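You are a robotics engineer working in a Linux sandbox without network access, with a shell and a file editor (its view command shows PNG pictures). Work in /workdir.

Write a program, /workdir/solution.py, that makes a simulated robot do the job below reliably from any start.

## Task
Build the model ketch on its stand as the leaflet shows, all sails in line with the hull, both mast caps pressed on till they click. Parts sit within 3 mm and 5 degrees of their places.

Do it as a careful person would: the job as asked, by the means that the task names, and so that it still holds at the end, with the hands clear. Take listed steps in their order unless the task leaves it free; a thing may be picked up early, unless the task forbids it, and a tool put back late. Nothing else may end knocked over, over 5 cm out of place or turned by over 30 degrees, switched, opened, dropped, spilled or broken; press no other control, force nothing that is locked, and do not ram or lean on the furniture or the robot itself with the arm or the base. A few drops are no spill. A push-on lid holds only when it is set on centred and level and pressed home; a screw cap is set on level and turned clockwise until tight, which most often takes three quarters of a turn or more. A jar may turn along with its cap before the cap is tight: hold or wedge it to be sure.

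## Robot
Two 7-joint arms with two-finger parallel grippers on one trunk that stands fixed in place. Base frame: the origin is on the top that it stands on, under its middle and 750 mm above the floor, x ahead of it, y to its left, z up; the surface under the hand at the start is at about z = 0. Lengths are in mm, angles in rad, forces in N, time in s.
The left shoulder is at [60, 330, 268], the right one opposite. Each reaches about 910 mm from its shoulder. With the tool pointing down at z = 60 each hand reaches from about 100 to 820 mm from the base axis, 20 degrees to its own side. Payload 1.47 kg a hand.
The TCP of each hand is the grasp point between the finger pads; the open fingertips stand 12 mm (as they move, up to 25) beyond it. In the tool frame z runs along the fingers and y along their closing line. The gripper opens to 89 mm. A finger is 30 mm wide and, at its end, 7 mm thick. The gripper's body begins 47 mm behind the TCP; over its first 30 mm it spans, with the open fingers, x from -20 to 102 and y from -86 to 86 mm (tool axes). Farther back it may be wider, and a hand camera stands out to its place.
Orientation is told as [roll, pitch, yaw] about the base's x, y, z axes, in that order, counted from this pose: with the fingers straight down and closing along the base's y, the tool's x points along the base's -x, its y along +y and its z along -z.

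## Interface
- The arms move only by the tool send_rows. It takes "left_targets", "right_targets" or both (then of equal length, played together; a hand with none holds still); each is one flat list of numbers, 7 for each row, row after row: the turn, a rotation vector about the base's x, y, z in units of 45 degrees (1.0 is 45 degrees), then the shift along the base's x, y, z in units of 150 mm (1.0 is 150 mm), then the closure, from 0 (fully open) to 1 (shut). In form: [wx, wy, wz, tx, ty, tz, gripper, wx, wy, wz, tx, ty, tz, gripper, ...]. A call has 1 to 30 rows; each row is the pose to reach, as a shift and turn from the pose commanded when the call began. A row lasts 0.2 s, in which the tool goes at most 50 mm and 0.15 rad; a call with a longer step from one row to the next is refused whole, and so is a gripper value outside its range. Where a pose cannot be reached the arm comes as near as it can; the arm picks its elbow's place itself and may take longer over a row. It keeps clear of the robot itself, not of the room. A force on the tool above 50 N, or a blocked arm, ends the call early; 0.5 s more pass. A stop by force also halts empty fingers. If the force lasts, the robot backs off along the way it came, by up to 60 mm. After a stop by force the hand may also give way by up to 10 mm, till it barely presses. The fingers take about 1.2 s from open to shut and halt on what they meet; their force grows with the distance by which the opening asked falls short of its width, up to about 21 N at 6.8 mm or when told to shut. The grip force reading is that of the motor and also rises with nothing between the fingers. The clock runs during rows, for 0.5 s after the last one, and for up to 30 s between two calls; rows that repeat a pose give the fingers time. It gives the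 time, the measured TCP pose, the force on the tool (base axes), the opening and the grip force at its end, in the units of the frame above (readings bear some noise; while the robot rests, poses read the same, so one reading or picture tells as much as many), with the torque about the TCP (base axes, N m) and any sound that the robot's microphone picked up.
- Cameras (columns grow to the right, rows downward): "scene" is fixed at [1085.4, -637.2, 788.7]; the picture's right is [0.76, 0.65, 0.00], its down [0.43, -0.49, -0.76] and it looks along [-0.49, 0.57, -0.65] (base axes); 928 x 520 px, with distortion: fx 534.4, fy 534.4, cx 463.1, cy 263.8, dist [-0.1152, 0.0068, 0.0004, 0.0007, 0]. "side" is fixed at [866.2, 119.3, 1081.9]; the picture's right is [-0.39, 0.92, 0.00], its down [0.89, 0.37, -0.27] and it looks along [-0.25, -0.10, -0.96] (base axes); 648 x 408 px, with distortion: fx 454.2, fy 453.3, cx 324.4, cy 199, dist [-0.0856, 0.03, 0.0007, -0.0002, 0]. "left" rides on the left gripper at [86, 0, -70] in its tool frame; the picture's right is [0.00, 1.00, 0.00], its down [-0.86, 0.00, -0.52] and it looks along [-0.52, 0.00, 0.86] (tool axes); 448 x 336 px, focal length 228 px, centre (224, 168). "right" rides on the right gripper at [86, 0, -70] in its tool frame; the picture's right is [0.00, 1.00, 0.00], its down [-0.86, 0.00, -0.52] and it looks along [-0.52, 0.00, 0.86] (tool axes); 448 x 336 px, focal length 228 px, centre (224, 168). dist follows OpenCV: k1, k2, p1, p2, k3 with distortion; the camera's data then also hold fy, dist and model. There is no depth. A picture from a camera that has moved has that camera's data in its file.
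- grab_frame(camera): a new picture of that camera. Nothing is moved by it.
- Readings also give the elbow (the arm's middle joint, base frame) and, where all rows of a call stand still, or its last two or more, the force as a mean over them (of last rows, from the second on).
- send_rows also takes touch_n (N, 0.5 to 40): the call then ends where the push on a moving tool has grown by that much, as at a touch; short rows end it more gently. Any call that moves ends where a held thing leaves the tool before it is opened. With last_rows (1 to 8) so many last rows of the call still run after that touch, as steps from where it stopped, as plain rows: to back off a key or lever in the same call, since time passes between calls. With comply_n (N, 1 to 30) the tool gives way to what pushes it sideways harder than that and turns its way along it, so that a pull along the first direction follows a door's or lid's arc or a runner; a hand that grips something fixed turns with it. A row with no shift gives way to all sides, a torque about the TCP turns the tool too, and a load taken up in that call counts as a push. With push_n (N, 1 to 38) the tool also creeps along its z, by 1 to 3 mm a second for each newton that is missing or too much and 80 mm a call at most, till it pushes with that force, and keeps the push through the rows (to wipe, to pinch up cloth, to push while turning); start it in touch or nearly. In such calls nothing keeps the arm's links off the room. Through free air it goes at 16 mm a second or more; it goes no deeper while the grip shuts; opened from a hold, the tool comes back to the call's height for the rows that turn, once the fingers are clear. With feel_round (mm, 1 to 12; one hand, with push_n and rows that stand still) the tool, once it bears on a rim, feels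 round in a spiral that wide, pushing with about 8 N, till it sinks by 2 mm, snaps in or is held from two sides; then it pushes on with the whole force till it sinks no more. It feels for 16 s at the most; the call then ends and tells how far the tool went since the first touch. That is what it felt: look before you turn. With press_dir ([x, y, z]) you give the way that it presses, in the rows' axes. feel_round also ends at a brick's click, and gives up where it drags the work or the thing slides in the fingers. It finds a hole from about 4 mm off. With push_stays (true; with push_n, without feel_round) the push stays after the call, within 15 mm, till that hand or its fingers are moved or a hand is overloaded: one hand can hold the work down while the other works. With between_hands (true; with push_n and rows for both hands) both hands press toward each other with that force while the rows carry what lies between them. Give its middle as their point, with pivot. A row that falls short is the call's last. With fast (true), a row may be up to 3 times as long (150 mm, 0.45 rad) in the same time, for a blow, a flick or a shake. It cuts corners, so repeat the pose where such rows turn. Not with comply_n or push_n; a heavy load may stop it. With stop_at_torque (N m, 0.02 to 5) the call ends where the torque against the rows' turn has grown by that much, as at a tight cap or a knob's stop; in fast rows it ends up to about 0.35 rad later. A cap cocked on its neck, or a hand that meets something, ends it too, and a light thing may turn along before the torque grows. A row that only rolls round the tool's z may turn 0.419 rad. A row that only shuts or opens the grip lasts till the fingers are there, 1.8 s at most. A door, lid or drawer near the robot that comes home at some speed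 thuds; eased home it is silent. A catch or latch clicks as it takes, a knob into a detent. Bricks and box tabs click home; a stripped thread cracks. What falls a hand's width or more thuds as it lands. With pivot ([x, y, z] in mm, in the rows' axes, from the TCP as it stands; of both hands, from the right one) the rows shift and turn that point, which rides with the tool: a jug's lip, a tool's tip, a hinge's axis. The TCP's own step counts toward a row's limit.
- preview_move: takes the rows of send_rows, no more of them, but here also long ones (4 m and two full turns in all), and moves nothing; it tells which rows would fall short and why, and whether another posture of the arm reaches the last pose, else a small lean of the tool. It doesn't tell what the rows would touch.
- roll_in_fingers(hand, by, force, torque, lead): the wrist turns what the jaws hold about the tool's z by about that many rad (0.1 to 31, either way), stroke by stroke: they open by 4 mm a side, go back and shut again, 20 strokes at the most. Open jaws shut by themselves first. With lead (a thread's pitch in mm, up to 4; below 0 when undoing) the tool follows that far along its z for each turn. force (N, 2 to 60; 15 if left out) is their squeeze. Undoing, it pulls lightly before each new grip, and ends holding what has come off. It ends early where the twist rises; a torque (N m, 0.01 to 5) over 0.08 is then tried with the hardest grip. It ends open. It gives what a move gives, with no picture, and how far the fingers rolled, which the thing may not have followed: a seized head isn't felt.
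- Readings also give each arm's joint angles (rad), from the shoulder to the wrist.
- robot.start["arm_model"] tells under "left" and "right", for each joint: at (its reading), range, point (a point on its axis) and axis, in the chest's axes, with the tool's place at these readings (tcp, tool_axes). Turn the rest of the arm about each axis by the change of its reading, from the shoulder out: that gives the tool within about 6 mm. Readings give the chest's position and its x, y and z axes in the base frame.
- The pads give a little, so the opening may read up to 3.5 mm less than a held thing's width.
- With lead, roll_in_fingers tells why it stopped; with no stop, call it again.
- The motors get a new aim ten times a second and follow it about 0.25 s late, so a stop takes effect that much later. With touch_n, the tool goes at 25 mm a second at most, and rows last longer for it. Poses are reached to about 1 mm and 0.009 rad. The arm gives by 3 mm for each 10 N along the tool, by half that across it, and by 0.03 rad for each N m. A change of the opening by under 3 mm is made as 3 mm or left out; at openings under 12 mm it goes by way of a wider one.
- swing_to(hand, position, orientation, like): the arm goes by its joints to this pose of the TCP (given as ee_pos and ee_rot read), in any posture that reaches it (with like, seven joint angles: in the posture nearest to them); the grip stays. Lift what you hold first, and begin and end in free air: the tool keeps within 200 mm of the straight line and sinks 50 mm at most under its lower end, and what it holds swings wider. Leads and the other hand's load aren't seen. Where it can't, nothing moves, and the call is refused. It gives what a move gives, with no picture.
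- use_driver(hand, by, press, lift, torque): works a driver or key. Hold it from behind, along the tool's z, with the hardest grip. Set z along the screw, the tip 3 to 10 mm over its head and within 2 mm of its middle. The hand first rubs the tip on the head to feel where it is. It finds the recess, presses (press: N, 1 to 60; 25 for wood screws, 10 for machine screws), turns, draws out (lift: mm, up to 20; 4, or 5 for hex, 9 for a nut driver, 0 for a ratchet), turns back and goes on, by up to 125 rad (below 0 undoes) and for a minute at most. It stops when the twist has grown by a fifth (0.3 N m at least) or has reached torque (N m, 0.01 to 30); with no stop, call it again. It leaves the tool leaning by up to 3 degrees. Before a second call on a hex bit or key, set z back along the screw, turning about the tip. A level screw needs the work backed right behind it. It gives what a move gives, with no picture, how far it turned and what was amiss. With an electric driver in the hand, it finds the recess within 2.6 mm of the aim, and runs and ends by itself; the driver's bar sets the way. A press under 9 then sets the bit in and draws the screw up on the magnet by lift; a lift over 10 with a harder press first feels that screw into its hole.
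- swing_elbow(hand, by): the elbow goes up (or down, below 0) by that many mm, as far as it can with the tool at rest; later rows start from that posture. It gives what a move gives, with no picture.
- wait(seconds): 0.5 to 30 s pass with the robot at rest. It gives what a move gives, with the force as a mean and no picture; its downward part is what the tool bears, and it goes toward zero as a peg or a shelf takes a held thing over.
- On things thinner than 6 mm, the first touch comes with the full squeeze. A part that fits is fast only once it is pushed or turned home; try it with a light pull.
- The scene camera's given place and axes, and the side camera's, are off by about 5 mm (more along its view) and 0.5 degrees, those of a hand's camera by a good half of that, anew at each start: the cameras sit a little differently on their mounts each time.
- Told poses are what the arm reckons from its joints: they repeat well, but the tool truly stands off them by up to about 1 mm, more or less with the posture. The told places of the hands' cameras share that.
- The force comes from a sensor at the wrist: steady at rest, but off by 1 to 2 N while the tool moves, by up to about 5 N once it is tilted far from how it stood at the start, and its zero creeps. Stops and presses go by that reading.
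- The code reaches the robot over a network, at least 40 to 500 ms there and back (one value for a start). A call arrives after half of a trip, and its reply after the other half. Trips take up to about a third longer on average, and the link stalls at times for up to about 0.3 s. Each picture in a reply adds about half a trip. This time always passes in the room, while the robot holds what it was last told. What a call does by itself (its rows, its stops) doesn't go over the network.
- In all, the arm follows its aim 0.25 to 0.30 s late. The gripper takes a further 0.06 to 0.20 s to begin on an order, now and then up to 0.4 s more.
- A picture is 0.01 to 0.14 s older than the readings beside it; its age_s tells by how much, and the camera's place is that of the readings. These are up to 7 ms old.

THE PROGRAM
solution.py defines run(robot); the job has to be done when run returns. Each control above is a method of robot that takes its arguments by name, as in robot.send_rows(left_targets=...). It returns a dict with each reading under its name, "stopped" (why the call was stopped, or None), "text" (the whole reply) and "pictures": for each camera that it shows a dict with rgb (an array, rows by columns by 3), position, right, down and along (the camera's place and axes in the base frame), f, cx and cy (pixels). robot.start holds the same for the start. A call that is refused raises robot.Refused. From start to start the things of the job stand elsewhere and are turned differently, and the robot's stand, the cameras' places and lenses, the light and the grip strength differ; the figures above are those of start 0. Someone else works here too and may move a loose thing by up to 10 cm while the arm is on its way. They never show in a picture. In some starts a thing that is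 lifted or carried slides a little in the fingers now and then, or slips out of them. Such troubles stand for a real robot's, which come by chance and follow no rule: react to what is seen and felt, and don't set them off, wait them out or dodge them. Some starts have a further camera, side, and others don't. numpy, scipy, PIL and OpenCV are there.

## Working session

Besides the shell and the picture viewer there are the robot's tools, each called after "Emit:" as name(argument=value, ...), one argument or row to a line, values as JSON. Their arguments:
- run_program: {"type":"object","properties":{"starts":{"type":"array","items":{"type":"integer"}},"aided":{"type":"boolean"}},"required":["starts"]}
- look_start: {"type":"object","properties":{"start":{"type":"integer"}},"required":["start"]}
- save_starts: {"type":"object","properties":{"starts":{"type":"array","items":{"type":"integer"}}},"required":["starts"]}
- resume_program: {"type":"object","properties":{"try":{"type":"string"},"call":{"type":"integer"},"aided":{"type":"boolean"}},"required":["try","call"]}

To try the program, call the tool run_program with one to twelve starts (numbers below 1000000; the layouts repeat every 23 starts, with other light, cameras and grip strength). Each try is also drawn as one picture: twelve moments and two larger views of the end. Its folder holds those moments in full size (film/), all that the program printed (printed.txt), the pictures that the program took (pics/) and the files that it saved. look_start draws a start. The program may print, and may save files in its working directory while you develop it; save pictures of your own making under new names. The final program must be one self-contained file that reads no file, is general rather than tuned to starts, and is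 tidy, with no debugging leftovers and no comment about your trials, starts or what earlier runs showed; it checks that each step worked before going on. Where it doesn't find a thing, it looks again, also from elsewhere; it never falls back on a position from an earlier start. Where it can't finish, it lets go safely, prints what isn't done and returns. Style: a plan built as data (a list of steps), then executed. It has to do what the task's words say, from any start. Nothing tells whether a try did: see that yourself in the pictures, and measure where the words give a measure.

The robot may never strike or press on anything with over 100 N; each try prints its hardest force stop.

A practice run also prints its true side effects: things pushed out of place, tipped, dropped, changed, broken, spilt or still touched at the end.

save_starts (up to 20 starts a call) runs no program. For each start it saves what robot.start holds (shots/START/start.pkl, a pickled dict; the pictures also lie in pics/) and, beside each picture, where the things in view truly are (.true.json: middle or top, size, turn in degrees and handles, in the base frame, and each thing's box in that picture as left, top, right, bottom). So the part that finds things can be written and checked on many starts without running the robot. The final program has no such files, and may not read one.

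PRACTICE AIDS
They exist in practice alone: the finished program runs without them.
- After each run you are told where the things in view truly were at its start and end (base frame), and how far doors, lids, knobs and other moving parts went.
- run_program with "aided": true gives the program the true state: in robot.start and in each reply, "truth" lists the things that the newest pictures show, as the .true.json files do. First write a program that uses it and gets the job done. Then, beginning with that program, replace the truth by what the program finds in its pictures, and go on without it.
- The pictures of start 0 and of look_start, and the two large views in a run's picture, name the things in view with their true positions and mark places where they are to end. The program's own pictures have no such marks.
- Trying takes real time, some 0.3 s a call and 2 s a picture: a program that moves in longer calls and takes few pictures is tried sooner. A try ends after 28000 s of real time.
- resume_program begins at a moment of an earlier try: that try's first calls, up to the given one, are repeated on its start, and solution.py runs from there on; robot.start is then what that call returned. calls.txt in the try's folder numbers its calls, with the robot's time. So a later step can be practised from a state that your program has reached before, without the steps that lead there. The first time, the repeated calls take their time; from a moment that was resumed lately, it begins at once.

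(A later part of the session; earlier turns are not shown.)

```bash
cd /workdir/dev; cat p9_do.py; cat d1.py; cat mk.sh
```

```text
# ---------------------------------------------------------------- the job

PROBES = np.array([(r * np.cos(a), r * np.sin(a)) for r, n in ((1.5, 4), (2.8, 8)) for a in np.arange(n) * 2 * np.pi / n])


class Job(Workplace):

    # ---- choosing how to move a part

    def foreseen(self, part):
        """What will stand round a part when its turn has come."""
        earlier = [p for p in itertools.takewhile(lambda p: p is not part, self.parts.values()) if not p.built]
        return self.bodies(part, *earlier) + [Body(self.goal(p), p.shape) for p in earlier]

    def stations(self, part, bodies, pose, travel, spares):
        return [Station(arm, self.room(arm, bodies), part.kind, pose, travel, spares, part.misses * (spares is TAKING))
                for arm in self.arms]

    @staticmethod
    def way_out(part):
        """The shift that takes a part clear of its support."""
        if part.support == "seat":
            return drawing(part.kind, part.pose, part.kind.entry + 3)
        return EZ * (20 + part.kind.draw * (part.support == "holder"))

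    def arrivals(self, part):
        goal = self.goal(part)
        return self.stations(part, self.foreseen(part), goal, drawing(part.kind, goal, part.kind.entry + 3), LEAVING)

    def direct(self, part):
        takes = self.stations(part, self.foreseen(part), part.pose, self.way_out(part), TAKING)
        return plan_transfer(takes, self.arrivals(part), HARD)

    def stopover(self, part, limit):
        """A free place on the board from which a part is easier to fit, and the transfer to it; None if there is none."""
        now, later = self.bodies(part), self.foreseen(part)
        takes, arrivals = self.stations(part, now, part.pose, self.way_out(part), TAKING), self.arrivals(part)
        bounds = [plan_transfer(ends, ends, limit) for ends in (takes, arrivals)]
        if None in bounds:
            return None
        found, enough = [], sum(bound.cost for bound in bounds) + 10
        for pose in free_places(part, self.board.pose, now + later, [arm.shoulder for arm in self.arms]):
            there = plan_transfer(takes, self.stations(part, now, pose, 20 * EZ, LEAVING), limit)
            if there:
                onward = plan_transfer(self.stations(part, later, pose, 20 * EZ, TAKING), arrivals, limit)
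                if onward or limit == HARD:
                    found.append((there.cost + (onward.cost if onward else HARD + angle(pose[:3, 2], EZ) / 5), there, pose))
                    enough += 0.5
            if found and min(found, key=first)[0] < enough:
                break
        note(f"  stopovers {[round(float(f[0])) for f in found]} enough {enough:.0f}")
        return min(found, key=first)[1:] if found else None

    def make_handy(self, part):
        """Moves a part to a better place if it would be hard to take to its seat from where it lies."""
        for _ in range(3):
            direct = self.direct(part)
            if not direct or direct.cost > EASY:
                self.locate(part)
                direct = self.direct(part)
            note(f"  handy? {part.name} {direct and round(float(direct.cost))}")
            stopover = None if direct and direct.cost <= EASY else self.stopover(part, direct.cost - 4 if direct else HARD)
            if stopover is None:
                part.handy = direct is not None
                return
            transfer, pose = stopover
            self.take(part, transfer)
            self.lay(transfer.arm, pose @ transfer.last, 20 * EZ, "ground")

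    # ---- handling

    def take(self, part, transfer):
        arm, pinch = transfer.arm, transfer.pinch
        part.pose = part.pose @ transfer.first
        tool = part.pose @ transfer.grasp
        note(f"  take {part.name} {arm.side} cost {transfer.cost:.1f} tilt {angle(tool[:3, 2], -EZ):.0f} grasp {transfer.grasp[:3, 3].round(1)} z {transfer.grasp[:3, 2].round(2)} x {transfer.grasp[:3, 0].round(2)} open {transfer.opening}")
        part.misses.append(tool)
        self.move(arm, tool @ shift(z=-BACK_OFF), transfer.opening)
        hover, blockers = self.look(arm), self.bodies(part)
        track(part, [hover], blockers, (1, 1, 0.2, 0.4, 0.4, 0.7), (3, 3, 0))
        score = likeness(part, [hover], blockers)
        note(f"    hover {score:.2f}", part)
        if score < SEEN - 0.1:
            raise Setback(f"the {part.name} is not to be seen under the hand")
        tool = part.pose @ transfer.grasp
        arm.follow([tool @ shift(z=-finger_tip(pinch.width) - 20)])
        if arm.follow([tool], touch_n=5) and gap(arm.pose, tool)[0] > 2:
            raise Setback(f"the fingers met something beside the {part.name}")
        fit([(hover, part), (self.look(arm), part)], {part: (0.7, 0.7, 0.2, 0.4, 0.4, 0.7)}, blockers, (3, 2, 2))
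        arm.grip(0)
        note(f"    gripped {arm.opening} force {arm.force}")
        if abs(arm.opening - pinch.width) > 2.5 + 0.05 * pinch.width:
            arm.grip(transfer.opening)
            raise Setback(f"the grip missed the {part.name}")
        arm.source = inv(self.board.pose) @ part.pose, self.way_out(part), part.support
        held = inv(arm.pose) @ part.pose
        point, across = apply(held, pinch.point), held[:3, :3] @ pinch.across
        if len(part.kind.skews) == 1:
            held = about(point, align(across, EY * np.sign(across[1]))) @ held
        part.pose, part.carrier, part.support, part.handy, part.built = shift(y=-point[1]) @ held, arm.side, None, False, False
        arm.held, part.misses, part.clicks = part, [], self.clicks()
        arm.hold = part.pose, self.look(arm)
        arm.follow([shift(*arm.source[1]) @ arm.aim], step=12)
        self.check_hold(arm)

    def check_hold(self, arm):
        """Looks whether the part has slid in the fingers, and fits it there."""
        view, blockers, part = self.look(arm), self.bodies(), arm.held
        part.pose, earlier = arm.hold
        before = anchor = part.pose

        def scores():
            return np.array([agreement([(v, part)], blockers)[0] for v in (view, earlier)])

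        if part.kind.swivels:
            seek(part, [view], blockers, swivelled(before, range(-8, 9)), (0, 0, 0), HELD, 2)
        else:
            fit([(view, part)], {part: HELD}, blockers, (3, 2, 2))
        near, unmoved = part.pose, scores()
        poses = [turn(EY, a) @ near for a in (-16, -8, -4, 0, 4, 8, 16)]
        sideways = part.kind.large  # of a small part, one view does not tell how far off it is
        seek(part, [view], blockers, poses, (8 * sideways, 0, 8), (0.3 + 2 * sideways, 0.3, 2, 0.8, 3, 0.8), 2)
        gain = scores() - unmoved
        slid = gain[0] > 0.1 and gain[0] - gain[1] > 0.22 and unmoved[0] + gain[0] > 0.3
        if slid:
            arm.hold = part.pose, view
        else:
            part.pose = near
        d = part.pose @ inv(anchor)
        note(f"    held {unmoved.round(2)} gain {gain.round(2)} {'SLID' * int(slid)} opening {arm.opening} moved {(middle_of(part) - apply(anchor, part.shape.middle)).round(1)} {np.degrees(rotvec(d)).round(1)} force {arm.force}")
        return view

    def beside(self, arm, pose):
        """A free pose to one side of a given one, or else above it, from which the camera sees past what the hand holds."""
        room = self.room(arm)
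        wide = 20 + arm.held.shape.size[1] * 0.7
        for rise, aside in itertools.product((10, 30, 60), (wide, -wide)):
            other = shift(z=rise) @ pose @ shift(y=aside)
            if (min(room.hand_clearance(other, arm.opening), room.clearance(other @ arm.held.pose, arm.held.shape)) > 8
                    and Posture(arm.shoulder, other).possible() and room.arm_clearance(arm.shoulder, other[None]) > 5):
                return other
        return shift(z=30) @ pose

    @staticmethod
    def feed(arm, tool, way, entry):
        """Feeds what the hand holds to a pose along a way. It gives way to the sides, and feels round where it is stopped.

        entry: how far before that pose the part meets its seat. Tells whether it went in.
        """
        arm.settle()
        free, aside, left = arm.force, np.zeros(3), (tool - arm.aim)[:3, 3] @ way
        probes, stops = iter(PROBES @ align(EZ, way)[:3, :2].T), []
        against = touched = 0
        for _ in range(80):
            step = 2.0 if left > entry - 5 or left < 5 or touched or against > 0.8 else min(16, left - 3)
            touched = arm.follow([shift(*aside - way * (left - step)) @ tool], **({"touch_n": 3} if step > 3 else {}))
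            against = (free - arm.force) @ way
            across = arm.force - free + against * way
            sideways = np.linalg.norm(across)
            left = (tool - arm.pose)[:3, 3] @ way
            if sideways > 0.5 or against > 0.5 or left < 0:
                note(f"      left {left:.1f} against {against:.1f} across {across.round(1)} aside {aside.round(1)} {arm.reply['stopped'] and 'stop'}")
            if left < -2.5:
                return True
            if against <= arm.held.kind.firm:
                aside += unit(across) * np.clip(0.5 * sideways - 0.15, 0, 0.7)
                continue
            stops.append(left)
            inside = left < max(entry, *stops) - 2.5
            if left < 1.5 or not entry or inside and (sideways < 0.8 or len(stops) > 5):
                return True
            if len(stops) > 12 or np.linalg.norm(aside) > 5:
                return inside
            steered = sideways > 0.3 + 0.12 * against
            aside = aside + (0.4 if inside else 0.9) * unit(across) if steered else next(probes)
            left += 1
            arm.follow([shift(*-way * (1 + 0.3 * against)) @ arm.aim, shift(*aside - way * left) @ tool])
        return False

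    @staticmethod
    def release(arm, way, support):
        arm.follow([shift(*-way * 0.3) @ arm.aim])
        arm.let_loose().support = support
        arm.grip(max(14, arm.opening + 9))
        arm.back_off()

    def lay(self, arm, pose, travel, support):
        """Sets the held part down at a pose, from which the given shift would take it out again."""
        way, entry = -unit(travel), round(max(0, np.linalg.norm(travel) - 20))
        self.move(arm, shift(*travel) @ pose @ inv(arm.held.pose))
        self.check_hold(arm)
        tool = pose @ inv(arm.held.pose)
        arm.follow([shift(*travel) @ tool, shift(*-way * (entry + 12)) @ tool])
        if not self.feed(arm, tool, way, entry):
            arm.follow([shift(*travel) @ tool], step=8)
            raise Setback(f"the {arm.held.name} cannot be put back")
        self.release(arm, way, support)

    def put(self, arm, like, views):
        """Brings the held part to its seat, lines it up by eye and feeds it in. views: earlier ones of the seat."""
        part, kind = arm.held, arm.held.kind

        def tool(back, berth=(0, 0, 0)):
            return self.goal(part) @ shift(*np.subtract(berth, np.multiply(kind.way, back))) @ like @ inv(part.pose)

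        def hover(rise):
            return shift(z=rise) @ tool(kind.entry + 3, kind.berth)

        def look():
            views.append(self.check_hold(arm))
            if self.fit_seat(part, views):
                del views[:-1]

        def shortfall():
            return (tool(kind.snap) - arm.pose)[:3, 3] @ way

        for _ in range(2):
            self.move(arm, self.beside(arm, hover(10)))
            look()
            self.move(arm, hover(10))
            look()
            arm.follow([hover(10), hover(1)])
            look()
            if self.room(arm).hand_clearance(tool(kind.snap), arm.opening + 6) < -1.5:
                raise Setback(f"the {part.name} has slid too far in the fingers")
            way = -drawing(kind, self.goal(part), 1)
            arm.follow([hover(0)])
            fed, caught = self.feed(arm, tool(kind.snap), way, kind.entry - kind.snap), max(2.5, kind.entry - kind.snap - (16 if kind.large else 5))
            if shortfall() > caught:
                look()
            note(f"    fed {fed} short {shortfall():.1f} rel {(inv(self.goal(part)) @ arm.pose @ part.pose)[:3, 3].round(1)}")
            if shortfall() <= caught:
                return self.release(arm, way, "seat")
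            arm.follow([shift(*way * (shortfall() + kind.snap - kind.entry - 3)) @ arm.aim], step=8)
            views.clear()
        raise Setback(f"the {part.name} does not go in")

    def seated(self, part, proud=0.0):
        """Whether a part is in its place, or short of it by no more than `proud`. A sail's trim is left out."""
        kind, goal = part.kind, self.goal(part)
        off = apply(inv(goal), part.pose[:3, 3])
        off += np.multiply(kind.way, np.clip(-off @ kind.way, 0, proud))
        if part.parent.pivot:
            off[:2] /= 1 + part.seat[2, 3] / 80  # a mast has some play, and shows too little to tell how it leans
        degrees = angle(part.pose[:3, 2], goal[:3, 2]) if kind.swivels else mismatch(kind, part.pose, goal)
        note(f"    error {part.name} {off.round(1)} {degrees:.1f} {np.degrees(rotvec(inv(goal) @ part.pose)).round(1)}")
        return np.linalg.norm(off) < 2.4 and degrees < kind.play

    def clear(self):
        """Gets the hands clear after a setback. What they hold goes back to where it came from."""
        for arm in self.away(None):
            if not arm.held:
                arm.back_off()
        if self.board.pose is not None:
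            self.review()
        for arm in self.arms:
            if arm.held:
                self.lay(arm, self.board.pose @ arm.source[0], *arm.source[1:])

    # ---- the plan's actions

    def fit(self, part):
        """Takes a part from where it is to its seat, and makes sure that it sits there."""
        for other in self.parts.values():
            if not other.built and not other.handy and other.pose is not None and other.support in ("ground", "holder"):
                self.make_handy(other)
        views = []
        if part.kind.snap:
            views = self.inspect(Body(self.goal(part), part.shape, "masthead"))
            self.fit_seat(part, views)
        self.locate(part)
        if part.support != "seat" or not self.seated(part, part.kind.snap):
            transfer = self.direct(part)
            if transfer is None:
                part.handy = False
                raise Setback(f"no grasp serves for the {part.name}")
            self.take(part, transfer)
            self.put(transfer.arm, transfer.last, views)
            if self.examine(part, [self.look(transfer.arm)]) < SEEN - 0.1 or not self.seated(part, part.kind.snap):
                raise Setback(f"the {part.name} does not sit right")
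        part.built, part.pivot = True, part.kind.pivot

    def check(self, part):
        """Makes sure that a part still sits in its place, and fits it again if not."""
        if not part.built or self.examine(part) < SEEN - 0.1 or not self.seated(part):
            part.built = False
            self.fit(part)

    def reach_in(self, poses, costs, opening, bodies):
        """Brings a hand to hover before the cheapest of the poses that it can come to along its fingers."""
        found = []
        for arm in self.arms:
            room = self.room(arm, bodies)
            totals = costs + np.maximum(*(Posture(arm.shoulder, poses @ shift(z=-back)).strain for back in (0, 30)))
            for k in np.argsort(totals)[:np.isfinite(totals).sum()]:
                path = stack(lambda back: poses[k] @ shift(z=-back), (-3, 10, 30))
                if min(room.hand_clearance(pose, opening) for pose in path) > 3 and room.arm_clearance(arm.shoulder, path) > 5:
                    found.append((totals[k] + len(self.away(arm)), arm, poses[k]))
                    break
        if not found:
            raise Setback("no room for the hand")
        _, arm, pose = min(found, key=first)
        note(f"    reach in {arm.side} {_:.1f} tilt {angle(pose[:3, 2], -EZ):.0f}")
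        self.move(arm, pose @ shift(z=-30), opening)
        return arm, pose

    def press(self, cap):
        """Presses a cap home with the shut fingertips. The push is aimed between the stand's posts, so that the boat does not tip."""
        if not cap.built:
            self.fit(cap)
        if self.clicks() > cap.clicks:
            return
        dome = apply(cap.pose, DOME)
        foot = apply(self.stand.pose, (np.clip(apply(inv(self.stand.pose), dome)[0], -48, 48), 0, 30))
        way = unit(foot - dome)
        turns = np.array([turn(EZ, yaw) @ turn(EY, pitch) @ TOOL_DOWN for yaw in range(0, 360, 15) for pitch in range(-30, 31, 5)])
        poses = shift(*dome) @ turns @ shift(z=-DOME_RADIUS - finger_tip(0))
        arm, pose = self.reach_in(poses, (np.degrees(np.arccos((turns[:, :3, 2] @ way).clip(-1, 1))) / 10) ** 2, 0,
                                  self.bodies(cap, cap.parent))
        arm.follow([pose @ shift(z=-5)])
        arm.settle()
        free = arm.force
        arm.follow([pose @ shift(z=3)], step=1, touch_n=1.5)
        for _ in range(40):
            push = free - arm.force
            note(f"      press {(arm.pose - pose)[:3, 3].round(1)} push {push.round(1)} {arm.reply.get('heard')}")
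            if self.clicks() > cap.clicks or push @ way > 30 or gap(arm.pose, pose)[0] > 14:
                break
            arm.follow([shift(*way - np.clip(0.1 * (push - way * (push @ way)), -0.7, 0.7)) @ arm.aim])
        for _ in range(8):
            if np.linalg.norm(arm.force - free) > 1:
                arm.follow([shift(*-way * 2 + (pose - arm.pose)[:3, 3] * 0.25) @ arm.aim])
                note(f"      ease {(arm.pose - pose)[:3, 3].round(1)} push {(free - arm.force).round(1)}")
        arm.back_off()
        if self.clicks() == cap.clicks:
            cap.built = self.examine(cap) > SEEN - 0.1 and self.seated(cap, cap.kind.snap)
            raise Setback(f"the {cap.name} did not click home")

    def trim(self, sail):
        """Turns a sail into line with the hull, by shutting the fingers loosely round it from above."""
        others, beyond = [part for part in self.parts.values() if part.kind.swivels and part.parent is sail.parent], 0
        for trims in range(5):
            self.examine(sail)
            self.seated(sail)
            error = heading(inv(self.goal(sail)) @ sail.pose)
            if abs(np.radians(error)) * sail.shape.size[0] < 2.6 + 0.5 * trims:
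                return
            beyond = np.clip(beyond - error * (trims > 0), -3, 3)  # the sail stops short of the fingers' middle
            line = self.goal(sail) @ turn(EZ, beyond)
            swing = max(abs(np.sin(np.radians(heading(inv(line) @ other.pose)))) for other in others)
            opening = min(FULL_OPENING, 18 + 2 * swing * (20 - sail.kind.sheet[0]))
            leans = list(itertools.product((0, 180), range(-45, 46, 15)))
            poses = np.array([line @ shift(*sail.kind.sheet) @ turn(EZ, flip) @ turn(EY, lean) @ TOOL_DOWN @ shift(z=10 - finger_tip(6))
                              for flip, lean in leans])
            arm, pose = self.reach_in(poses, (np.array(leans)[:, 1] / 20) ** 2, opening, self.bodies())
            if not arm.follow([pose], touch_n=3):
                arm.grip(6)
                note(f"    trimmed {arm.opening} {arm.force}")
                for other in others:
                    other.pose = self.goal(other)
                arm.grip(20)
            arm.back_off()
        raise Setback(f"the {sail.name} does not stay in line")

    def carry_out(self, action, *parts):
        """Does one step, with more tries after setbacks. Gives the last setback if it could not be done."""
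        trouble = None
        for _ in range(TRIES):
            try:
                if trouble:
                    self.clear()
                return getattr(self, action)(*parts)
            except Setback as setback:
                trouble = setback
                note(f"SETBACK {setback}")
        return trouble

    def withdraw(self):
        """Sets down what is still held and takes the hands away."""
        with suppress(Setback):
            self.clear()
        for arm in self.arms:
            with suppress(Setback):
                if arm.held:
                    arm.follow([shift(z=-arm.pose[2, 3]) @ arm.aim], step=5, touch_n=3)
                    self.release(arm, -EZ, None)
                self.travel(arm, self.home(arm))


def run(robot):
    job = Job(robot)
    left, trouble = list(PLAN), job.carry_out("get_ready")
    while left and not trouble:
        note(f"== {left[0].action} {left[0].part}")
        trouble = job.carry_out(left[0].action, job.parts[left[0].part])
        if not trouble:
            left.pop(0)
    job.withdraw()
    if trouble:
        print(f"Stopped: {trouble}. Not done: " + ", ".join(f"{step.action} {step.part}" for step in left))
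    else:
        print("The ketch is built.")


# ======== development harness
import pickle, time, os, traceback
DEV=dict(truth={},meta=[],t0=time.time(),job=None,calls=0,log=[],now=0)
TN={"red hull":"red lower hull","blue hull":"blue upper hull","cask":"water cask","hatch":"fore hatch","cabin":"deck cabin","main cap":"mast cap","mizzen cap":"mast cap"}
def note(text,part=None):
    extra=''
    if part is not None and part.pose is not None and part.carrier is None:
        extra=' at %s hd %.1f tilt %.1f'%(middle_of(part).round(1),heading(part.pose),angle(part.pose[:3,2],EZ))
        t=DEV['truth'].get(TN.get(part.name,part.name))
        if t: extra+=' TRUE %s %s %s'%(t['centre'],t['yaw'],t['tilt'])
    line='[%d/%d t%d c%d v%d] '%(time.time()-DEV['t0'],time.process_time(),DEV['now'],DEV['calls'],len(DEV['meta']))+text+extra
    open('log.txt','a').write(line+'\n')
    if text.startswith('SETBACK') and LOUD and 'dev' not in text: print(line[:110])
class Spy:
    def __init__(s,robot): s.r=robot;s.start=robot.start;s.Refused=robot.Refused;s.see(robot.start)
    def see(s,r):
        DEV['now']=r.get('time',DEV['now'])
        for t in r.get('truth',[]) or []:
            if 'centre' in t: DEV['truth'][t['name']]=t
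    def __getattr__(s,n):
        f=getattr(s.r,n)
        def call(**k):
            r=f(**k);DEV['calls']+=1;s.see(r)
            DEV['log'].append((n,{a:b for a,b in k.items() if 'targets' not in a},{a:b for a,b in r.items() if a not in ('pictures','truth','text')}))
            if r.get('heard'): note('   HEARD %s'%r['heard'])
            if r.get('stopped') and 'touch_n' not in k: note('   STOPPED %s'%r['stopped'][:90])
            return r
        return call
def state(job):
    return dict(arms=[(a.mount.pose.copy(),DEV['told'][a.side],a.shoulder,a.closure,a.offset) for a in job.arms],
        bodies={b.name:(None if b.pose is None else b.pose.copy(),b.carrier,getattr(b,'built',False),getattr(b,'support',None),getattr(b,'handy',None),getattr(b,'tumbled',None)) for b in [job.stand,job.board,job.holders,job.leaflet,*job.parts.values()]})
def look(self):
    self.settle()
    picture=self.robot.grab_frame(camera=self.side)["pictures"][self.side]
    DEV['meta'].append(dict(side=self.side,tool=self.pose,open=self.opening,cam={k:(cv2.imencode('.png',v)[1] if k=='rgb' else v) for k,v in picture.items()},state=state(DEV['job']),truth=dict(DEV['truth'])))
    return self.view(picture)
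Arm.look=look
_init=Workplace.__init__
def init(self,robot):
    _init(self,robot);DEV['job']=self;DEV['told']={a.side:a.mount.pose.copy() for a in self.arms}
Workplace.__init__=init
LOUD=True;STOP=None;EXTRA=None
_carry=Job.carry_out
def carry(self,action,*parts):
    if STOP and (action,*[p.name for p in parts])==STOP:
        if EXTRA: EXTRA(self)
        return Setback('dev stop')
    return _carry(self,action,*parts)
_search=Workplace.search
def search(self,part):
    if DEV.get('lost',0)>=LOST: raise Setback('dev: no more searching')
    try: return _search(self,part)
    except Setback as e:
        DEV['lost']=DEV.get('lost',0)+('nowhere' in str(e));raise
Workplace.search=search;LOST=1
_print=print
def print(t): _print(t[:130])
Job.carry_out=carry
_run=run
def run(robot):
    try: _run(Spy(robot))
    except Exception: print(traceback.format_exc()[-500:]);note(traceback.format_exc())
    note('END')
    pickle.dump(DEV['meta'],open('meta.pkl','wb'));pickle.dump(DEV['log'],open('calls.pkl','wb'))
#!/bin/bash
cd /workdir/dev; cat "$@" > ../solution.py; python3 -m py_compile ../solution.py
```

```bash
cd /workdir/dev; cat p3_view.py p4_fit.py
```

```text
# ---------------------------------------------------------------- pictures and fitting

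def camera_pose(picture):
    pose = np.eye(4)
    axes = np.array([picture[k] for k in ("right", "down", "along")], float).T
    pose[:3, :3] = Rotation.from_matrix(axes).as_matrix()
    pose[:3, 3] = picture["position"]
    return pose


@dataclass(eq=False)
class Body:
    """A pose that can be fitted: a part, or a camera's mount. It is told in its carrier's frame."""
    pose: np.ndarray
    shape: Shape = None
    name: str = ""
    carrier: str = None
    pivot: tuple = None  # the point that it turns about in a fit, if not its middle

    @property
    def centre(self):
        return apply(self.pose, self.pivot or (self.shape.middle if self.shape else (0, 0, 0)))


def obscured(eye, points, blockers, place=lambda body: body.pose):
    """Which points lie behind one of the blocking bodies."""
    hidden = np.zeros(len(points), bool)
    rays = unit(points - eye)
    for other in blockers:
        pose = place(other)
        to_middle = apply(pose, other.shape.middle) - eye
        near = ~hidden & (to_middle @ to_middle - (rays @ to_middle) ** 2 < (other.shape.radius + 3) ** 2)
        if near.any():
            back = inv(pose)
            hidden[near] = other.shape.hides(apply(back, eye), apply(back, points[near]), -1.0 if other.name == "finger" else 0.3)
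    return hidden


def grain_of(image):
    """The direction of the edges at each pixel, as the cosine and sine of twice its angle; 0 where there are none."""
    du, dv = (cv2.Sobel(image, cv2.CV_32F, k, 1 - k, scale=1 / 8) for k in (1, 0))
    uu, vv, uv = (du * du).sum(2), (dv * dv).sum(2), (du * dv).sum(2)
    return np.dstack([uu - vv, 2 * uv]) / (cv2.dilate(uu + vv, np.ones((3, 3))) + 1.5)[..., None]


def grain_across(normals):
    return np.c_[normals[:, 0] ** 2 - normals[:, 1] ** 2, 2 * normals[:, 0] * normals[:, 1]]


def paint(mask, outlines):
    for pixels in outlines:
        if len(pixels) > 2:
            cv2.fillConvexPoly(mask, cv2.convexHull(np.int32(pixels.clip(-2000, 2000) * 8)), 1, shift=3)
    return mask


class View:
    """A picture with its camera: a mount on a tool that stood at a known pose."""

    def __init__(self, picture, mount, tool=np.eye(4), side=None, opening=None):
        self.mount, self.tool, self.side, self.opening = mount, tool, side, opening
        self.focal = np.array([picture["f"], picture.get("fy", picture["f"])], float)
        self.centre = np.array([picture["cx"], picture["cy"]], float) - 0.5
        rgb = np.ascontiguousarray(picture["rgb"])
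        if picture.get("dist") is not None:
            matrix = np.array([[self.focal[0], 0, self.centre[0]], [0, self.focal[1], self.centre[1]], [0, 0, 1]])
            rgb = cv2.undistort(rgb, matrix, np.asarray(picture["dist"], float))
        self.rgb = rgb
        self.size = np.array(rgb.shape[1::-1])
        smooth = cv2.GaussianBlur(rgb.astype(np.float32), (0, 0), 0.7)
        self.image = smooth @ np.float32([[0.17, 0.8, 0], [0.17, -0.8, 0.8], [0.17, 0, -0.8]])
        self.grains, self.grey = {}, np.zeros(3)

    @property
    def pose(self):
        return self.tool @ self.mount.pose

    def place(self, body):
        """A body's pose in the camera's frame."""
        return inv(self.mount.pose if body.carrier == self.side and self.side else self.pose) @ body.pose

    def pixels(self, points):
        """Pixels of points given in the camera's frame."""
        return points[..., :2] / np.maximum(points[..., 2:], 1e-3) * self.focal + self.centre

    def project(self, points):
        return self.pixels(apply(inv(self.pose), points))

    def inside(self, pixels, border=3):
        return ((pixels > border) & (pixels < self.size - 1 - border)).all(-1)

    def remoteness(self, points):
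        """How far off points on the table are, counted the more the flatter they are seen."""
        rays = self.pose[:3, 3] - points
        return np.linalg.norm(rays, axis=-1) / unit(rays)[..., 2]

    def shows(self, points, limit=np.inf, blockers=()):
        """Which points on the table are in plain sight, and not too remote."""
        hidden = obscured(np.zeros(3), apply(inv(self.pose), points), [*blockers, *fingers_of(self)], self.place)
        return self.inside(self.project(points), 12) & ~hidden & (self.remoteness(points) < limit)

    def sample(self, pixels, image=None):
        """The image's values at pixels given as a 2-D array of (u, v)."""
        pixels = pixels.astype(np.float32)
        return cv2.remap(self.image if image is None else image, pixels[..., 0], pixels[..., 1],
                         cv2.INTER_LINEAR, borderMode=cv2.BORDER_REPLICATE)

    def edges(self, body, blockers=()):
        """A body's visible edge samples: index, pixel, normal in the picture and length in pixels."""
        pose = self.place(body)
        index = body.shape.outline(inv(pose)[:3, 3])
        points = apply(pose, body.shape.points[index])
        keep = (points[:, 2] > 20) & self.inside(self.pixels(points))
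        index, points = index[keep], points[keep]
        keep = ~obscured(np.zeros(3), points, [b for b in blockers if b is not body], self.place)
        index, points = index[keep], points[keep]
        pixels = self.pixels(points)
        along = self.pixels(points + body.shape.tangents[index] @ pose[:3, :3].T * 0.1) - pixels
        lengths = np.linalg.norm(along, axis=1) * 10 * body.shape.lengths[index]
        return index, pixels, unit(along)[:, ::-1] * (1, -1), lengths

    def contrast(self, pixels, normals, offsets):
        """The strength of the colour step across edges, at offsets (pixels) along their normals."""
        lines = pixels[:, None] + normals[:, None] * np.asarray(offsets)[None, :, None]
        across, along = 0.5 * normals[:, None], normals[:, None, ::-1] * (1, -1)
        step = sum(self.sample(lines + across + k * along) - self.sample(lines - across + k * along) for k in (-1, 0, 1))
        return np.linalg.norm(step, axis=2) / 3

    def match(self, pixels, normals, reach):
        """For each edge sample, the offset of the likeliest edge in the picture and the trust in it."""
        offsets = np.arange(-reach - 1, reach + 1.01, 0.5)
        strength = self.contrast(pixels, normals, offsets)
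        before, here, after = strength[:, :-2], strength[:, 1:-1], strength[:, 2:]
        worth = (here >= before) * (here > after) * here / (here + 8) * np.exp(-0.5 * (offsets[1:-1] / reach) ** 2)
        rows, best = np.arange(len(pixels)), worth.argmax(1)
        a, b, c = before[rows, best], here[rows, best], after[rows, best]
        offset = offsets[best + 1] + 0.25 * np.clip((a - c) / np.minimum(a - 2 * b + c, -1e-6), -1, 1)
        return offset, (worth[rows, best] > 0) * b ** 2 / (b ** 2 + 16)

    def grain(self, blur):
        if blur not in self.grains:
            grain = grain_of(self.image)
            self.grains[blur] = cv2.GaussianBlur(grain, (0, 0), blur) * max(1, 0.8 * blur) if blur else grain
        return self.grains[blur]

    def cover(self, bodies):
        """The pixels that bodies cover, as ones."""
        solids = [apply(self.place(body), solid.corners) for body in bodies for solid in body.shape.solids]
        return paint(np.zeros(self.size[::-1], np.float32), [self.pixels(corners[corners[:, 2] > 15]) for corners in solids])

    def tints(self):
        """Each pixel's brightness, redness and yellowness, as logarithms and counted from the board's grey."""
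        return np.float32(np.log(self.rgb + 8.0) @ [[1 / 3, 1, 0.5], [1 / 3, -1, 0.5], [1 / 3, 0, -1]] - self.grey)

    def balance(self, tray, bodies, otherwise):
        """Reads the board's grey, if enough of the board shows."""
        pixels = self.project(apply(tray, grid((400, 150, 0), 12) + BOARD.middle * (1, 1, 0)))
        u, v = pixels[self.inside(pixels)].astype(int).T
        free = self.cover([*bodies, *fingers_of(self)])[v, u] == 0
        self.grey = self.grey + np.median(self.tints()[v[free], u[free]], 0) if free.sum() > 30 else otherwise

    def support(self, body, shifts, blockers, blur):
        """The length (pixels) of a body's outline that lies on edges, for each shift of it, and its whole length."""
        index, _, normals, lengths = self.edges(body, [*blockers, *fingers_of(self)] if body.name != "finger" else [])
        if not len(index):
            return np.zeros(len(shifts)), 0.0
        whole, skip = lengths.sum(), 1 + len(index) // 250 if len(shifts) > 1 else 1
        index, normals, lengths = index[::skip], normals[::skip], lengths[::skip]
        place = self.place(body)
        moves = shifts @ (place[:3, :3] @ body.pose[:3, :3].T).T
        pixels = self.pixels(np.float32(apply(place, body.shape.points[index])) + np.float32(moves)[:, None])
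        wanted = grain_across(normals) * lengths[:, None]
        return self.sample(pixels, self.grain(blur)).reshape(len(shifts), -1) @ wanted.ravel() * whole / lengths.sum(), whole


def fingers_of(view):
    """The two fingers of the hand that carries a view's camera."""
    if view.side is None:
        return []
    return [Body(pose, FINGER, "finger", view.side) for pose in finger_poses(view.opening)]


STILL = np.zeros((1, 3))
RESTING = (3, 3, 0.7, 1, 1, 3)  # how far a part that stands somewhere may be off, in mm and degrees
HELD = (0.8, 0.3, 0.6, 0.8, 1.0, 0.8)
first = operator.itemgetter(0)


def grid(reach, step):
    """Shifts that fill a box."""
    axes = [np.arange(-int(r / step), int(r / step) + 1) * step for r in reach]
    return np.stack(np.meshgrid(*axes), -1).reshape(-1, 3)


def agreement(terms, blockers=(), shifts=STILL, blur=0):
    """The share of the bodies' outlines that lies on edges in their views, for each shift of the bodies."""
    found = [view.support(body, shifts, blockers, blur) for view, body in terms]
    return sum(f[0] for f in found) / (sum(f[1] for f in found) + 25)


def fit(terms, free, blockers=(), reaches=(6, 4, 3, 2, 2)):
    """Moves the free bodies till their edges lie on those in the pictures.

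    terms: pairs of view and body. free: for each body, how far it may be off in shift (mm) and
    turn (degrees), in its carrier's axes. Gives the spread that is left for each body.
    """
    bodies = list(free)
    before = [b.pose.copy() for b in bodies]
    pivots = [b.centre for b in bodies]
    spread = np.concatenate([free[b] for b in bodies]).astype(float).clip(1e-3)
    change = np.zeros(len(spread))

    def set_pose(k, d):
        bodies[k].pose = about(pivots[k], twist(d)) @ before[k]

    for reach in reaches:
        found = []
        for view, body in terms:
            hiding = [] if body.name == "finger" else [*blockers, *fingers_of(view)]
            index, pixels, normals, lengths = view.edges(body, hiding)
            if len(index):
                offset, trust = view.match(pixels, normals, reach)
                found.append((view, body, body.shape.points[index], pixels + normals * offset[:, None], normals,
                              trust * np.minimum(lengths, 4)))

        def miss(view, body, points, targets, normals, _):
            return ((view.pixels(apply(view.place(body), points)) - targets) * normals).sum(1)

        for _ in range(2):
            hessian, slope = np.diag(spread ** -2), change / spread ** 2
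            for term in found:
                misses = miss(*term)
                jacobian = np.zeros((len(misses), len(change)))
                for k, body in enumerate(bodies):
                    if body is term[1] or body is term[0].mount:
                        for j in range(6):
                            set_pose(k, change[6 * k:6 * k + 6] + 0.01 * np.eye(6)[j])
                            jacobian[:, 6 * k + j] = (miss(*term) - misses) / 0.01
                        set_pose(k, change[6 * k:6 * k + 6])
                weights = 0.5 * term[5] / (1 + (misses / (0.33 * reach)) ** 2) ** 2
                hessian += jacobian.T @ (jacobian * weights[:, None])
                slope = slope + jacobian.T @ (weights * misses)
            change -= np.linalg.solve(hessian, slope)
            for k in range(len(bodies)):
                set_pose(k, change[6 * k:6 * k + 6])
    left = np.sqrt(np.diag(np.linalg.inv(hessian)))
    return {body: left[6 * k:6 * k + 6] for k, body in enumerate(bodies)}


def sweep(body, views, blockers, poses, reach, coarseness=1.0):
    """Tries a body at each of the poses, shifted within a box. Gives the best agreement and pose for each, best first."""
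    body.pose = poses[0]
    pixel = min(np.linalg.norm(apply(view.place(body), body.shape.middle)) / view.focal[0] for view in views)
    shifts = grid(reach, 1.5 * pixel * coarseness)
    shun = 0.02 * ((shifts / np.maximum(reach, 1e-3)) ** 2).sum(1)
    tried = []
    for body.pose in poses:
        scores = agreement([(view, body) for view in views], blockers, shifts, coarseness) - shun
        tried.append((scores.max(), shift(*shifts[scores.argmax()]) @ body.pose))
    return sorted(tried, key=first, reverse=True)


def seek(body, views, blockers, poses, reach, spread, keep=3, coarseness=1.0):
    """Leaves a body where it fits best, near one of the poses. Gives its agreement."""
    terms, fitted = [(view, body) for view in views], []
    for _, body.pose in sweep(body, views, blockers, poses, reach, coarseness)[:keep]:
        fit(terms, {body: spread}, blockers, (4, 3, 2, 2))
        fitted.append((agreement(terms, blockers)[0], body.pose))
    score, body.pose = max(fitted, key=first)
    return score


def track(body, views, blockers, spread, reach, turns=((0, 0, 0),)):
    """Fits a body where it is believed to be, unless it fits much better a little way off. Gives its agreement."""
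    terms, believed, middle = [(view, body) for view in views], body.pose, body.centre
    fit(terms, {body: spread}, blockers, (4, 3, 2, 2))
    score, near = agreement(terms, blockers)[0], body.pose
    poses = [about(middle, turn(np.radians(degrees))) @ believed for degrees in turns]
    other = seek(body, views, blockers, poses, reach, np.maximum(spread, np.r_[np.abs(reach) / 4, np.ptp(turns, axis=0) / 8]), 2)
    if other > max(score + 0.08, 0.35):
        return other
    body.pose = near
    return score
```

```bash
cd /workdir/dev; cat p7_find.py; cat t32.py; cat t15.py; ls ../runs | tail -20
```

```text
# ---------------------------------------------------------------- finding things

def find_tray(view):
    tray = Body(None, TRAY)
    seeds = [shift(x, y, BOARD_HEIGHT) @ turn(EZ, a)
             for x in range(400, 701, 100) for y in range(-250, 251, 100) for a in range(70, 111, 2)]
    best = [pose for _, pose in sweep(tray, [view], (), seeds, (50, 50, 0), 1.7)[:4]]
    score = seek(tray, [view], (), best, (8, 8, 0), (5, 5, 0.5, 0.2, 0.2, 1), 4)
    note(f"tray {score:.2f} {tray.pose[:3, 3].round(1)}")
    return tray.pose


def find_leaflet(views, tray):
    leaflet = Body(None, LEAFLET)
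    seeds = [tray @ shift(x, y, -BOARD_HEIGHT) @ turn(EZ, a)
             for x in (-100, 0, 100) for y in (150, 250) for a in range(-114, -65, 2)]
    best = [pose for _, pose in sweep(leaflet, views, (), seeds, (50, 50, 0), 1.4)[:4]]
    score = seek(leaflet, views, (), best, (8, 8, 0), (5, 5, 0.5, 0.2, 0.2, 1), 4)
    note(f"leaflet {score:.2f} {leaflet.pose[:3, 3].round(1)}")
    return leaflet.pose


@cache
def rests_of(kind, tumbled):
    """The directions in a part's frame that may point down when it lies on a flat top. Untumbled, only round ones lie on their sides."""
    if kind.rests:
        return kind.rests
    corners = kind.shape.corners - kind.shape.centroid
    faces = ConvexHull(corners).equations
    likes = likes_of(kind)[:, :3, :3]
    rocked = unit(circle(0, 0, 7, 1, 12))
    found = []
    for *down, depth in faces[np.argsort(-faces[:, 3])]:
        steady = (apply(align(EZ, down), rocked) @ corners.T).max(1).min() > -depth
        if steady and all((likes @ down @ other).max() < 0.9 for other in found):
            found.append(np.array(down))
    return [rest for rest in found if tumbled or rest[2] < -0.99 or kind.symmetry == ROUND and rest[2] < 0.9]


def levelled(kind, pose):
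    """The pose nearest to a given one in which a part can lie on a flat top."""
    downs = [(pose @ like)[:3, :3] @ rest for rest in rests_of(kind, True) for like in likes_of(kind)]
    return about(apply(pose, kind.shape.middle), align(min(downs, key=lambda down: down[2]), -EZ)) @ pose


def lowered(shape, pose, level):
    return shift(z=level - apply(pose, shape.corners)[:, 2].min()) @ pose


def leaning(tray, shape, pose):
    """The poses in which a thing that lies level near the board's edge might lean on that edge instead."""
    middle = apply(pose, shape.middle)
    local = apply(inv(tray), middle) - BOARD.middle
    beyond = np.abs(local[:2]) - BOARD.size[:2] / 2
    out = tray[:3, beyond.argmax()] * np.sign(local[beyond.argmax()])
    if not -8 < beyond.max() < ((middle - apply(pose, shape.corners)) @ out).max() + 6:
        return []
    return [lowered(shape, about(middle, turn(np.cross(EZ, out), a)) @ pose, tray[2, 3] - BOARD_HEIGHT) for a in range(0, 50, 7)]


def recognise(part, views, blockers, tray, poses, reach):
    """Fits a loose part where it lies best, about one of the level poses. Gives its agreement."""
    levels = np.unique(ground(tray, apply(poses[0], part.shape.middle) + circle(0, 0, 0, reach + 6)))
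    flat = [lowered(part.shape, pose, level) for pose in poses for level in levels]
    tilted = [other for pose in poses for other in leaning(tray, part.shape, pose)]
    found = [(seek(part, views, blockers, flat, (reach, reach, 0), (3, 3, 0.5, 0.7, 0.7, 4)), part.pose)]
    if tilted:
        found.append((seek(part, views, blockers, tilted, (reach, reach, 0), (3, 3, 1, 4, 4, 4)) - 0.03, part.pose))
    if len(views) > 1:
        found.append((seek(part, views, blockers, [max(found, key=first)[1]], (3, 3, 6), (3, 3, 3, 6, 6, 4)) - 0.07, part.pose))
    score, part.pose = max(found, key=first)
    return score


def spun(part, pose, degrees):
    return [about(apply(pose, part.shape.middle), turn(EZ, a)) @ pose for a in degrees]


def strangeness(kind, tints):
    """How much tints speak against a part, on the scale of agreements."""
    spread = np.array([0.25, 0.05, 0.09]) + np.abs(kind.tint) * (0, 0.15, 0.1)
    return 0.03 * (((tints - kind.tint) / spread) ** 2).sum(-1).clip(max=20)


def tint_of(body, views, blockers):
    """The mean tint of the pixels in which a body should show."""
    seen = [np.zeros((1, 3))]
    for view in views:
        points = apply(view.place(body), body.shape.skin[0])
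        hidden = obscured(np.zeros(3), points, [*blockers, *fingers_of(view)], view.place)
        v, u = np.nonzero(view.cover([body]))
        nearest = cKDTree(view.pixels(points)).query(np.c_[u, v])[1]
        seen.append(view.tints()[v, u][~hidden[nearest]])
    return np.concatenate(seen).mean(0)


class Chart:
    """The table as views show it from above, less what known bodies cover."""

    def __init__(self, views, known, centre, reach, pitch):
        self.spots = apply(centre, grid((*reach, 0), pitch)).reshape(2 * int(reach[1] / pitch) + 1, -1, 3)
        self.axes, self.pitch = centre[:3, :2], pitch
        self.layers = [(view, view.tints(), 1 - cv2.dilate(view.cover([*known, *fingers_of(view)]), np.ones((5, 5)))) for view in views]
        self.levels = {}

    def level(self, z):
        """The grain and the tints at a height."""
        if z not in self.levels:
            spots, total, weight = self.spots * (1, 1, 0) + EZ * z, 0, 0.02
            for view, tints, free in self.layers:
                pixels, rays = view.project(spots), view.pose[:3, 3] - spots
                steepness = unit(rays)[..., 2] ** 8 * (300 / rays[..., 2]) ** 2
                share = np.float32(view.sample(pixels, free) * view.inside(pixels) * steepness)[..., None]
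                grain = cv2.GaussianBlur(grain_of(view.sample(pixels)), (0, 0), 0.8)
                total, weight = total + np.dstack([grain, view.sample(pixels, tints)]) * share, weight + share
            self.levels[z] = cv2.split(total / weight)
        return self.levels[z]

    def match(self, kind, pose):
        """How well the chart shows a part that lies like this, for each spot under its middle."""
        shape, half = kind.shape, int(kind.shape.radius / self.pitch) + 2
        middle = apply(pose, shape.middle)

        def pixels(points):
            return (apply(pose, points) - middle) @ self.axes / self.pitch + half

        index = shape.outline(apply(inv(pose), middle + 400 * EZ))
        tangents = shape.tangents[index] @ pose[:3, :3].T @ self.axes
        lengths = np.linalg.norm(tangents, axis=1) * shape.lengths[index]
        if lengths.sum() < 20:
            return np.full(self.spots.shape[:2], -np.inf)
        edges = np.zeros((2 * half + 1, 2 * half + 1, 2), np.float32)
        np.add.at(edges, tuple(pixels(shape.points[index]).round().astype(int).T[::-1]),
                  -grain_across(unit(tangents)) * lengths[:, None] / (lengths.sum() + 20))
        face = paint(np.zeros(edges.shape[:2], np.float32), [pixels(solid.corners) for solid in shape.solids])
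        layers = self.level(4 * round(np.average(apply(pose, shape.points[index])[:, 2], weights=lengths) / 4))
        found = [cv2.filter2D(layer, -1, kernel, borderType=cv2.BORDER_CONSTANT)
                 for layer, kernel in zip(layers, [*cv2.split(edges), *[face / face.sum()] * 3])]
        return found[0] + found[1] - 0.5 * strangeness(kind, np.dstack(found[2:]))

    def guesses(self, kind, rests, count):
        """The likeliest poses of a part that lies on the board or the table."""
        shape = kind.shape
        poses = [lowered(shape, pose, level) for level in (0, BOARD_HEIGHT)
                 for pose in postures(kind, np.zeros(3), rests, min(20, 130 * self.pitch / shape.radius))]
        best, which = np.full(self.spots.shape[:2], -np.inf), np.zeros(self.spots.shape[:2], int)
        for k, pose in enumerate(poses):
            scores = self.match(kind, pose)
            which[scores > best] = k
            best = np.maximum(best, scores)
        peaks = np.argwhere(best == cv2.dilate(best, np.ones((11, 11))))
        peaks = peaks[np.argsort(-best[tuple(peaks.T)])[:count]]
        return [(best[v, u], shift(*(self.spots[v, u] - apply(poses[which[v, u]], shape.middle))[:2]) @ poses[which[v, u]]) for v, u in peaks]


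def likeness(part, views, blockers):
    """How much the views speak for a part's being where it is believed to be. Its tint counts fully only if it stands loose."""
    doubt = strangeness(part.kind, tint_of(part, views, blockers)) * (1 if part.support == "ground" and not part.tumbled else 0.4)
    return agreement([(view, part) for view in views], blockers)[0] - doubt


def postures(kind, middle, rests, step):
    """The ways in which a part may lie with its middle at a point."""
    return [shift(*middle) @ turn(EZ, a) @ align(rest, -EZ) @ shift(*-kind.shape.middle) for rest in rests
            for a in np.arange(0, 360 / kind.symmetry if abs(rest[2]) > 0.99 else 360, step)]


def candidates(kind, tumbled, views, known, tray, centre, reach):
    """The places round a centre where a part of a kind may lie, with their likenesses, the best first."""
    part, rests, large, found = Part(None, kind.shape, kind=kind, tumbled=tumbled), rests_of(kind, tumbled), kind.large, []
    for _, guess in Chart(views, known, centre, reach, 3.5 if large else 2).guesses(kind, rests, 4 if large else 6):
        middle = apply(guess, kind.shape.middle)
        showing = sorted((view for view in views if view.shows(middle[None])[0]), key=lambda view: view.remoteness(middle))[:4]
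        if showing:
            poses = spun(part, guess, (-2, 0, 2, 178, 180, 182)) if large else postures(kind, middle, rests, 20)
            recognise(part, showing, known, tray, poses, 14 if large else 9)
            found.append((likeness(part, showing, known), part.pose))
    return sorted(found, key=first, reverse=True)


def lead_of_best(part, believed, views, blockers, tray):
    """Fits a loose part near a pose. Tells by how much that fit is better than one the other way round."""
    kind = part.kind
    if kind.large:
        poses = spun(part, levelled(kind, believed), range(-6, 7, 2))
    else:
        poses = postures(kind, apply(believed, kind.shape.middle), rests_of(kind, part.tumbled), 12)
    best = recognise(part, views, blockers, tray, poses, 7), part.pose
    axes = (EZ, *part.pose[:3, :2].T) if part.tumbled and not kind.rests else (EZ,)
    turned = [levelled(kind, about(apply(best[1], kind.shape.middle), turn(axis, 180)) @ best[1]) for axis in axes]
    turned = [pose for pose in turned if mismatch(kind, pose, best[1]) > 90]
    rival = (recognise(part, views, blockers, tray, turned, 5), part.pose) if turned else (0, None)
    part.pose = max(best, rival, key=first)[1]
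    note(f"    lead {best[0]:.2f} {rival[0]:.2f}")
    return abs(best[0] - rival[0])


def free_places(part, tray, bodies, shoulders):
    """Poses in which a part could be set down on the board, roomy and easy to reach; upright ones first."""
    kind, shape = part.kind, part.shape
    things = cKDTree(Room(tray, bodies).points[:, :2])
    spots = apply(tray, grid((390, 140, 0), 26) + BOARD.middle * (1, 1, 0))
    distances = np.linalg.norm((spots[:, None] - shoulders)[..., :2], axis=2)
    reach = (np.abs(distances.min(1) - 430) / 80) ** 2 + np.linalg.norm(spots - middle_of(part), axis=1) / 250
    ranked = []
    for pose in postures(kind, np.zeros(3), rests_of(kind, part.tumbled), 30):
        pose = lowered(shape, turn(EZ, heading(tray)) @ pose, 0)
        shadow = np.unique(np.round(apply(pose, shape.skin[0])[:, :2] / 10), axis=0) * 10
        gaps = things.query(spots[:, None, :2] + shadow, distance_upper_bound=50)[0].min(1)
        costs = np.where(gaps > 16, reach + ((50 - gaps).clip(0) / 15) ** 2, np.inf)
        for _ in range(5):
            k = costs.argmin()
            ranked.append((costs[k] + angle(pose[:3, 2], EZ) / 8, shift(*spots[k]) @ pose))
            costs[np.linalg.norm(spots - spots[k], axis=1) < 120] = np.inf
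    return [pose for cost, pose in sorted(ranked, key=first)[:45] if cost < np.inf]
"offline: relay planning for lying parts"
from t28 import *
dice=np.random.default_rng(1)
for run in sys.argv[1].split(','):
  job=job_of(run,30)
  for n in sys.argv[2].split(','):
    job=job_of(run,30);p=job.parts[n]
    for o in job.parts.values():
        if o is p: break
        o.pose=job.goal(o);o.built=True;o.support='seat'
    home=p.pose;rests=rests_of(p.kind,True)
    for r in rests:
      for rep in range(int(sys.argv[3])):
        for _ in range(200):
            spot=apply(home,p.shape.middle)*(1,1,0)+dice.normal(0,70,3)*(1,1,0)
            p.pose=lowered(p.shape,shift(*spot)@turn(EZ,dice.uniform(0,360))@align(r,-EZ)@shift(*-p.shape.middle),11)
            if ground(job.board.pose,apply(p.pose,p.shape.corners)).min()>0 and all(p.shape.distance(apply(inv(p.pose)@b.pose,b.shape.skin[0]))>3 for b in job.bodies(p)): break
        p.support='ground';p.tumbled=True;t0=time.time()
        takes=job.stations(p,job.bodies(p),p.pose,job.way_out(p),TAKING);arr=job.arrivals(p)
        d=plan_transfer(takes,arr,HARD);t1=time.time();R=plan_relay(takes,arr,70)
        print(run[4:],n,r.round(1),middle_of(p).round(),'direct',d and round(d.cost),'%.0fs'%(t1-t0),'relay',R and ['%s%.0f p%d'%(t.arm.side[0],t.cost,p.kind.pinches.index(t.pinch) if 0 else [id(x) for x in p.kind.pinches].index(id(t.pinch))) for t in R[0]],'%.0fs'%(time.time()-t1),
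              '' if R else [len(choices(s.arm,p.kind,s,3)) for s in takes+arr],flush=True)
from devlib import *
exec(open("d1.py").read());print=_print
import glob,time
def job_of(run,k=-1,refit=True):
    "job in the state of view k, with all views"
    d=glob.glob('/workdir/runs/%s/'%run)[0]
    L=pickle.load(open(d+'meta.pkl','rb'))
    class R: start=pickle.load(open('../shots/0/start.pkl','rb'))
    job=Job(R());job.views=[];job.L=L
    S=L[k]['state']
    for a,s in zip(job.arms,S['arms']): a.mount.pose=s[0].copy();a.pose=a.aim=job.home(a)
    for b in [job.stand,job.board,job.holders,job.leaflet,*job.parts.values()]:
        x=S['bodies'][b.name];b.pose,b.carrier,b.built=x[:3]
        if len(x)>3: b.support,b.handy,b.tumbled=x[3:]
        elif isinstance(b,Part) and b.kind.holder is not None: b.support='holder'
        if b.built: b.pivot=b.kind.pivot
    for e in L:
        cam=dict(e['cam']);cam['rgb']=cv2.imdecode(cam['rgb'],1);a=job.arms[('left','right').index(e['side'])]
        job.views.append(View(cam,a.mount,e['tool'],e['side'],e['open']))
    if run.startswith('025'):
        a=job.arms[1];views=[v for v in job.views if v.side==a.side];stand=Body(job.stand.pose,STAND)
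        fit([(v,b) for v in views for b in [stand,*fingers_of(v)]],{stand:(2,2,1,.1,.1,.5),a.mount:(1,1,1,.35,.35,.35)},job.bodies(job.stand),(5,4,3,2,2))
    g=np.array([4.8,.05,.12])
    for v in job.views: v.balance(job.board.pose,job.bodies(),g);g=v.grey
    DEV['truth']=L[k]['truth'];DEV['job']=job
    return job
def note(text,part=None): print(text,'' if part is None else middle_of(part).round(1),flush=True)
def silhouette(view,body):
    m=np.zeros(view.size[::-1],np.uint8);P=view.place(body)
    for s in body.shape.solids:
        c=apply(P,s.corners);c=c[c[:,2]>15]
        if len(c)>2: cv2.fillConvexPoly(m,cv2.convexHull(np.int32(view.pixels(c).clip(-2000,2000)*8)),1,shift=3)
    return m>0
STARTS=(0,1,2,3,5,6,8,10,11,12,15,19)
if __name__=='__main__':
  out={}
  for s in STARTS:
    job=job_of('025_start%d'%s);known=job.bodies();row=[]
    for n in ('red hull','blue hull','cask','hatch','dinghy','cabin','lifebuoy','main cap'):
        p=job.parts[n];t=DEV['truth'][TN.get(n,n)];c=np.array(t['centre'])
        vs=[v for v in job.views if v.inside(v.project(c),10) and (c-v.pose[:3,3])@v.pose[:3,2]>0]
        vs=sorted(vs,key=lambda v:np.linalg.norm(v.pose[:3,3]-c))[:4]
        if 'hull' in n: poses=[shift(*c)@turn(EZ,t['yaw']+a)@shift(*-p.shape.middle) for a in (-1,0,1)]
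        else: poses=[shift(*c)@turn(EZ,a)@align(r,-EZ)@shift(*-p.shape.middle) for r in rests_of(p.kind) if r[2]<-.99 or p.kind.symmetry==ROUND and r[2]<.9 for a in range(0,360,20)]
        sc=recognise(p,vs,known,job.board.pose,poses,4)
        row.append('%s %.2f/%.0f'%(n[:4],sc,np.linalg.norm(middle_of(p)-c)))
        out[s,n]=p.pose
    print(s,*row,flush=True)
  pickle.dump(out,open('poses.pkl','wb'))
  for n,k in KINDS.items(): print(n,[r.round(1).tolist() for r in rests_of(k)])
import devlib;devlib.note=note
026_start3
026_start6
026_start8
027_start0
027_start12
027_start19
027_start3
027_start6
027_start8
028_start0
028_start12
028_start3
028_start6
028_start8
029_start0
029_start11
029_start2
029_start3
029_start6
029_start8
```

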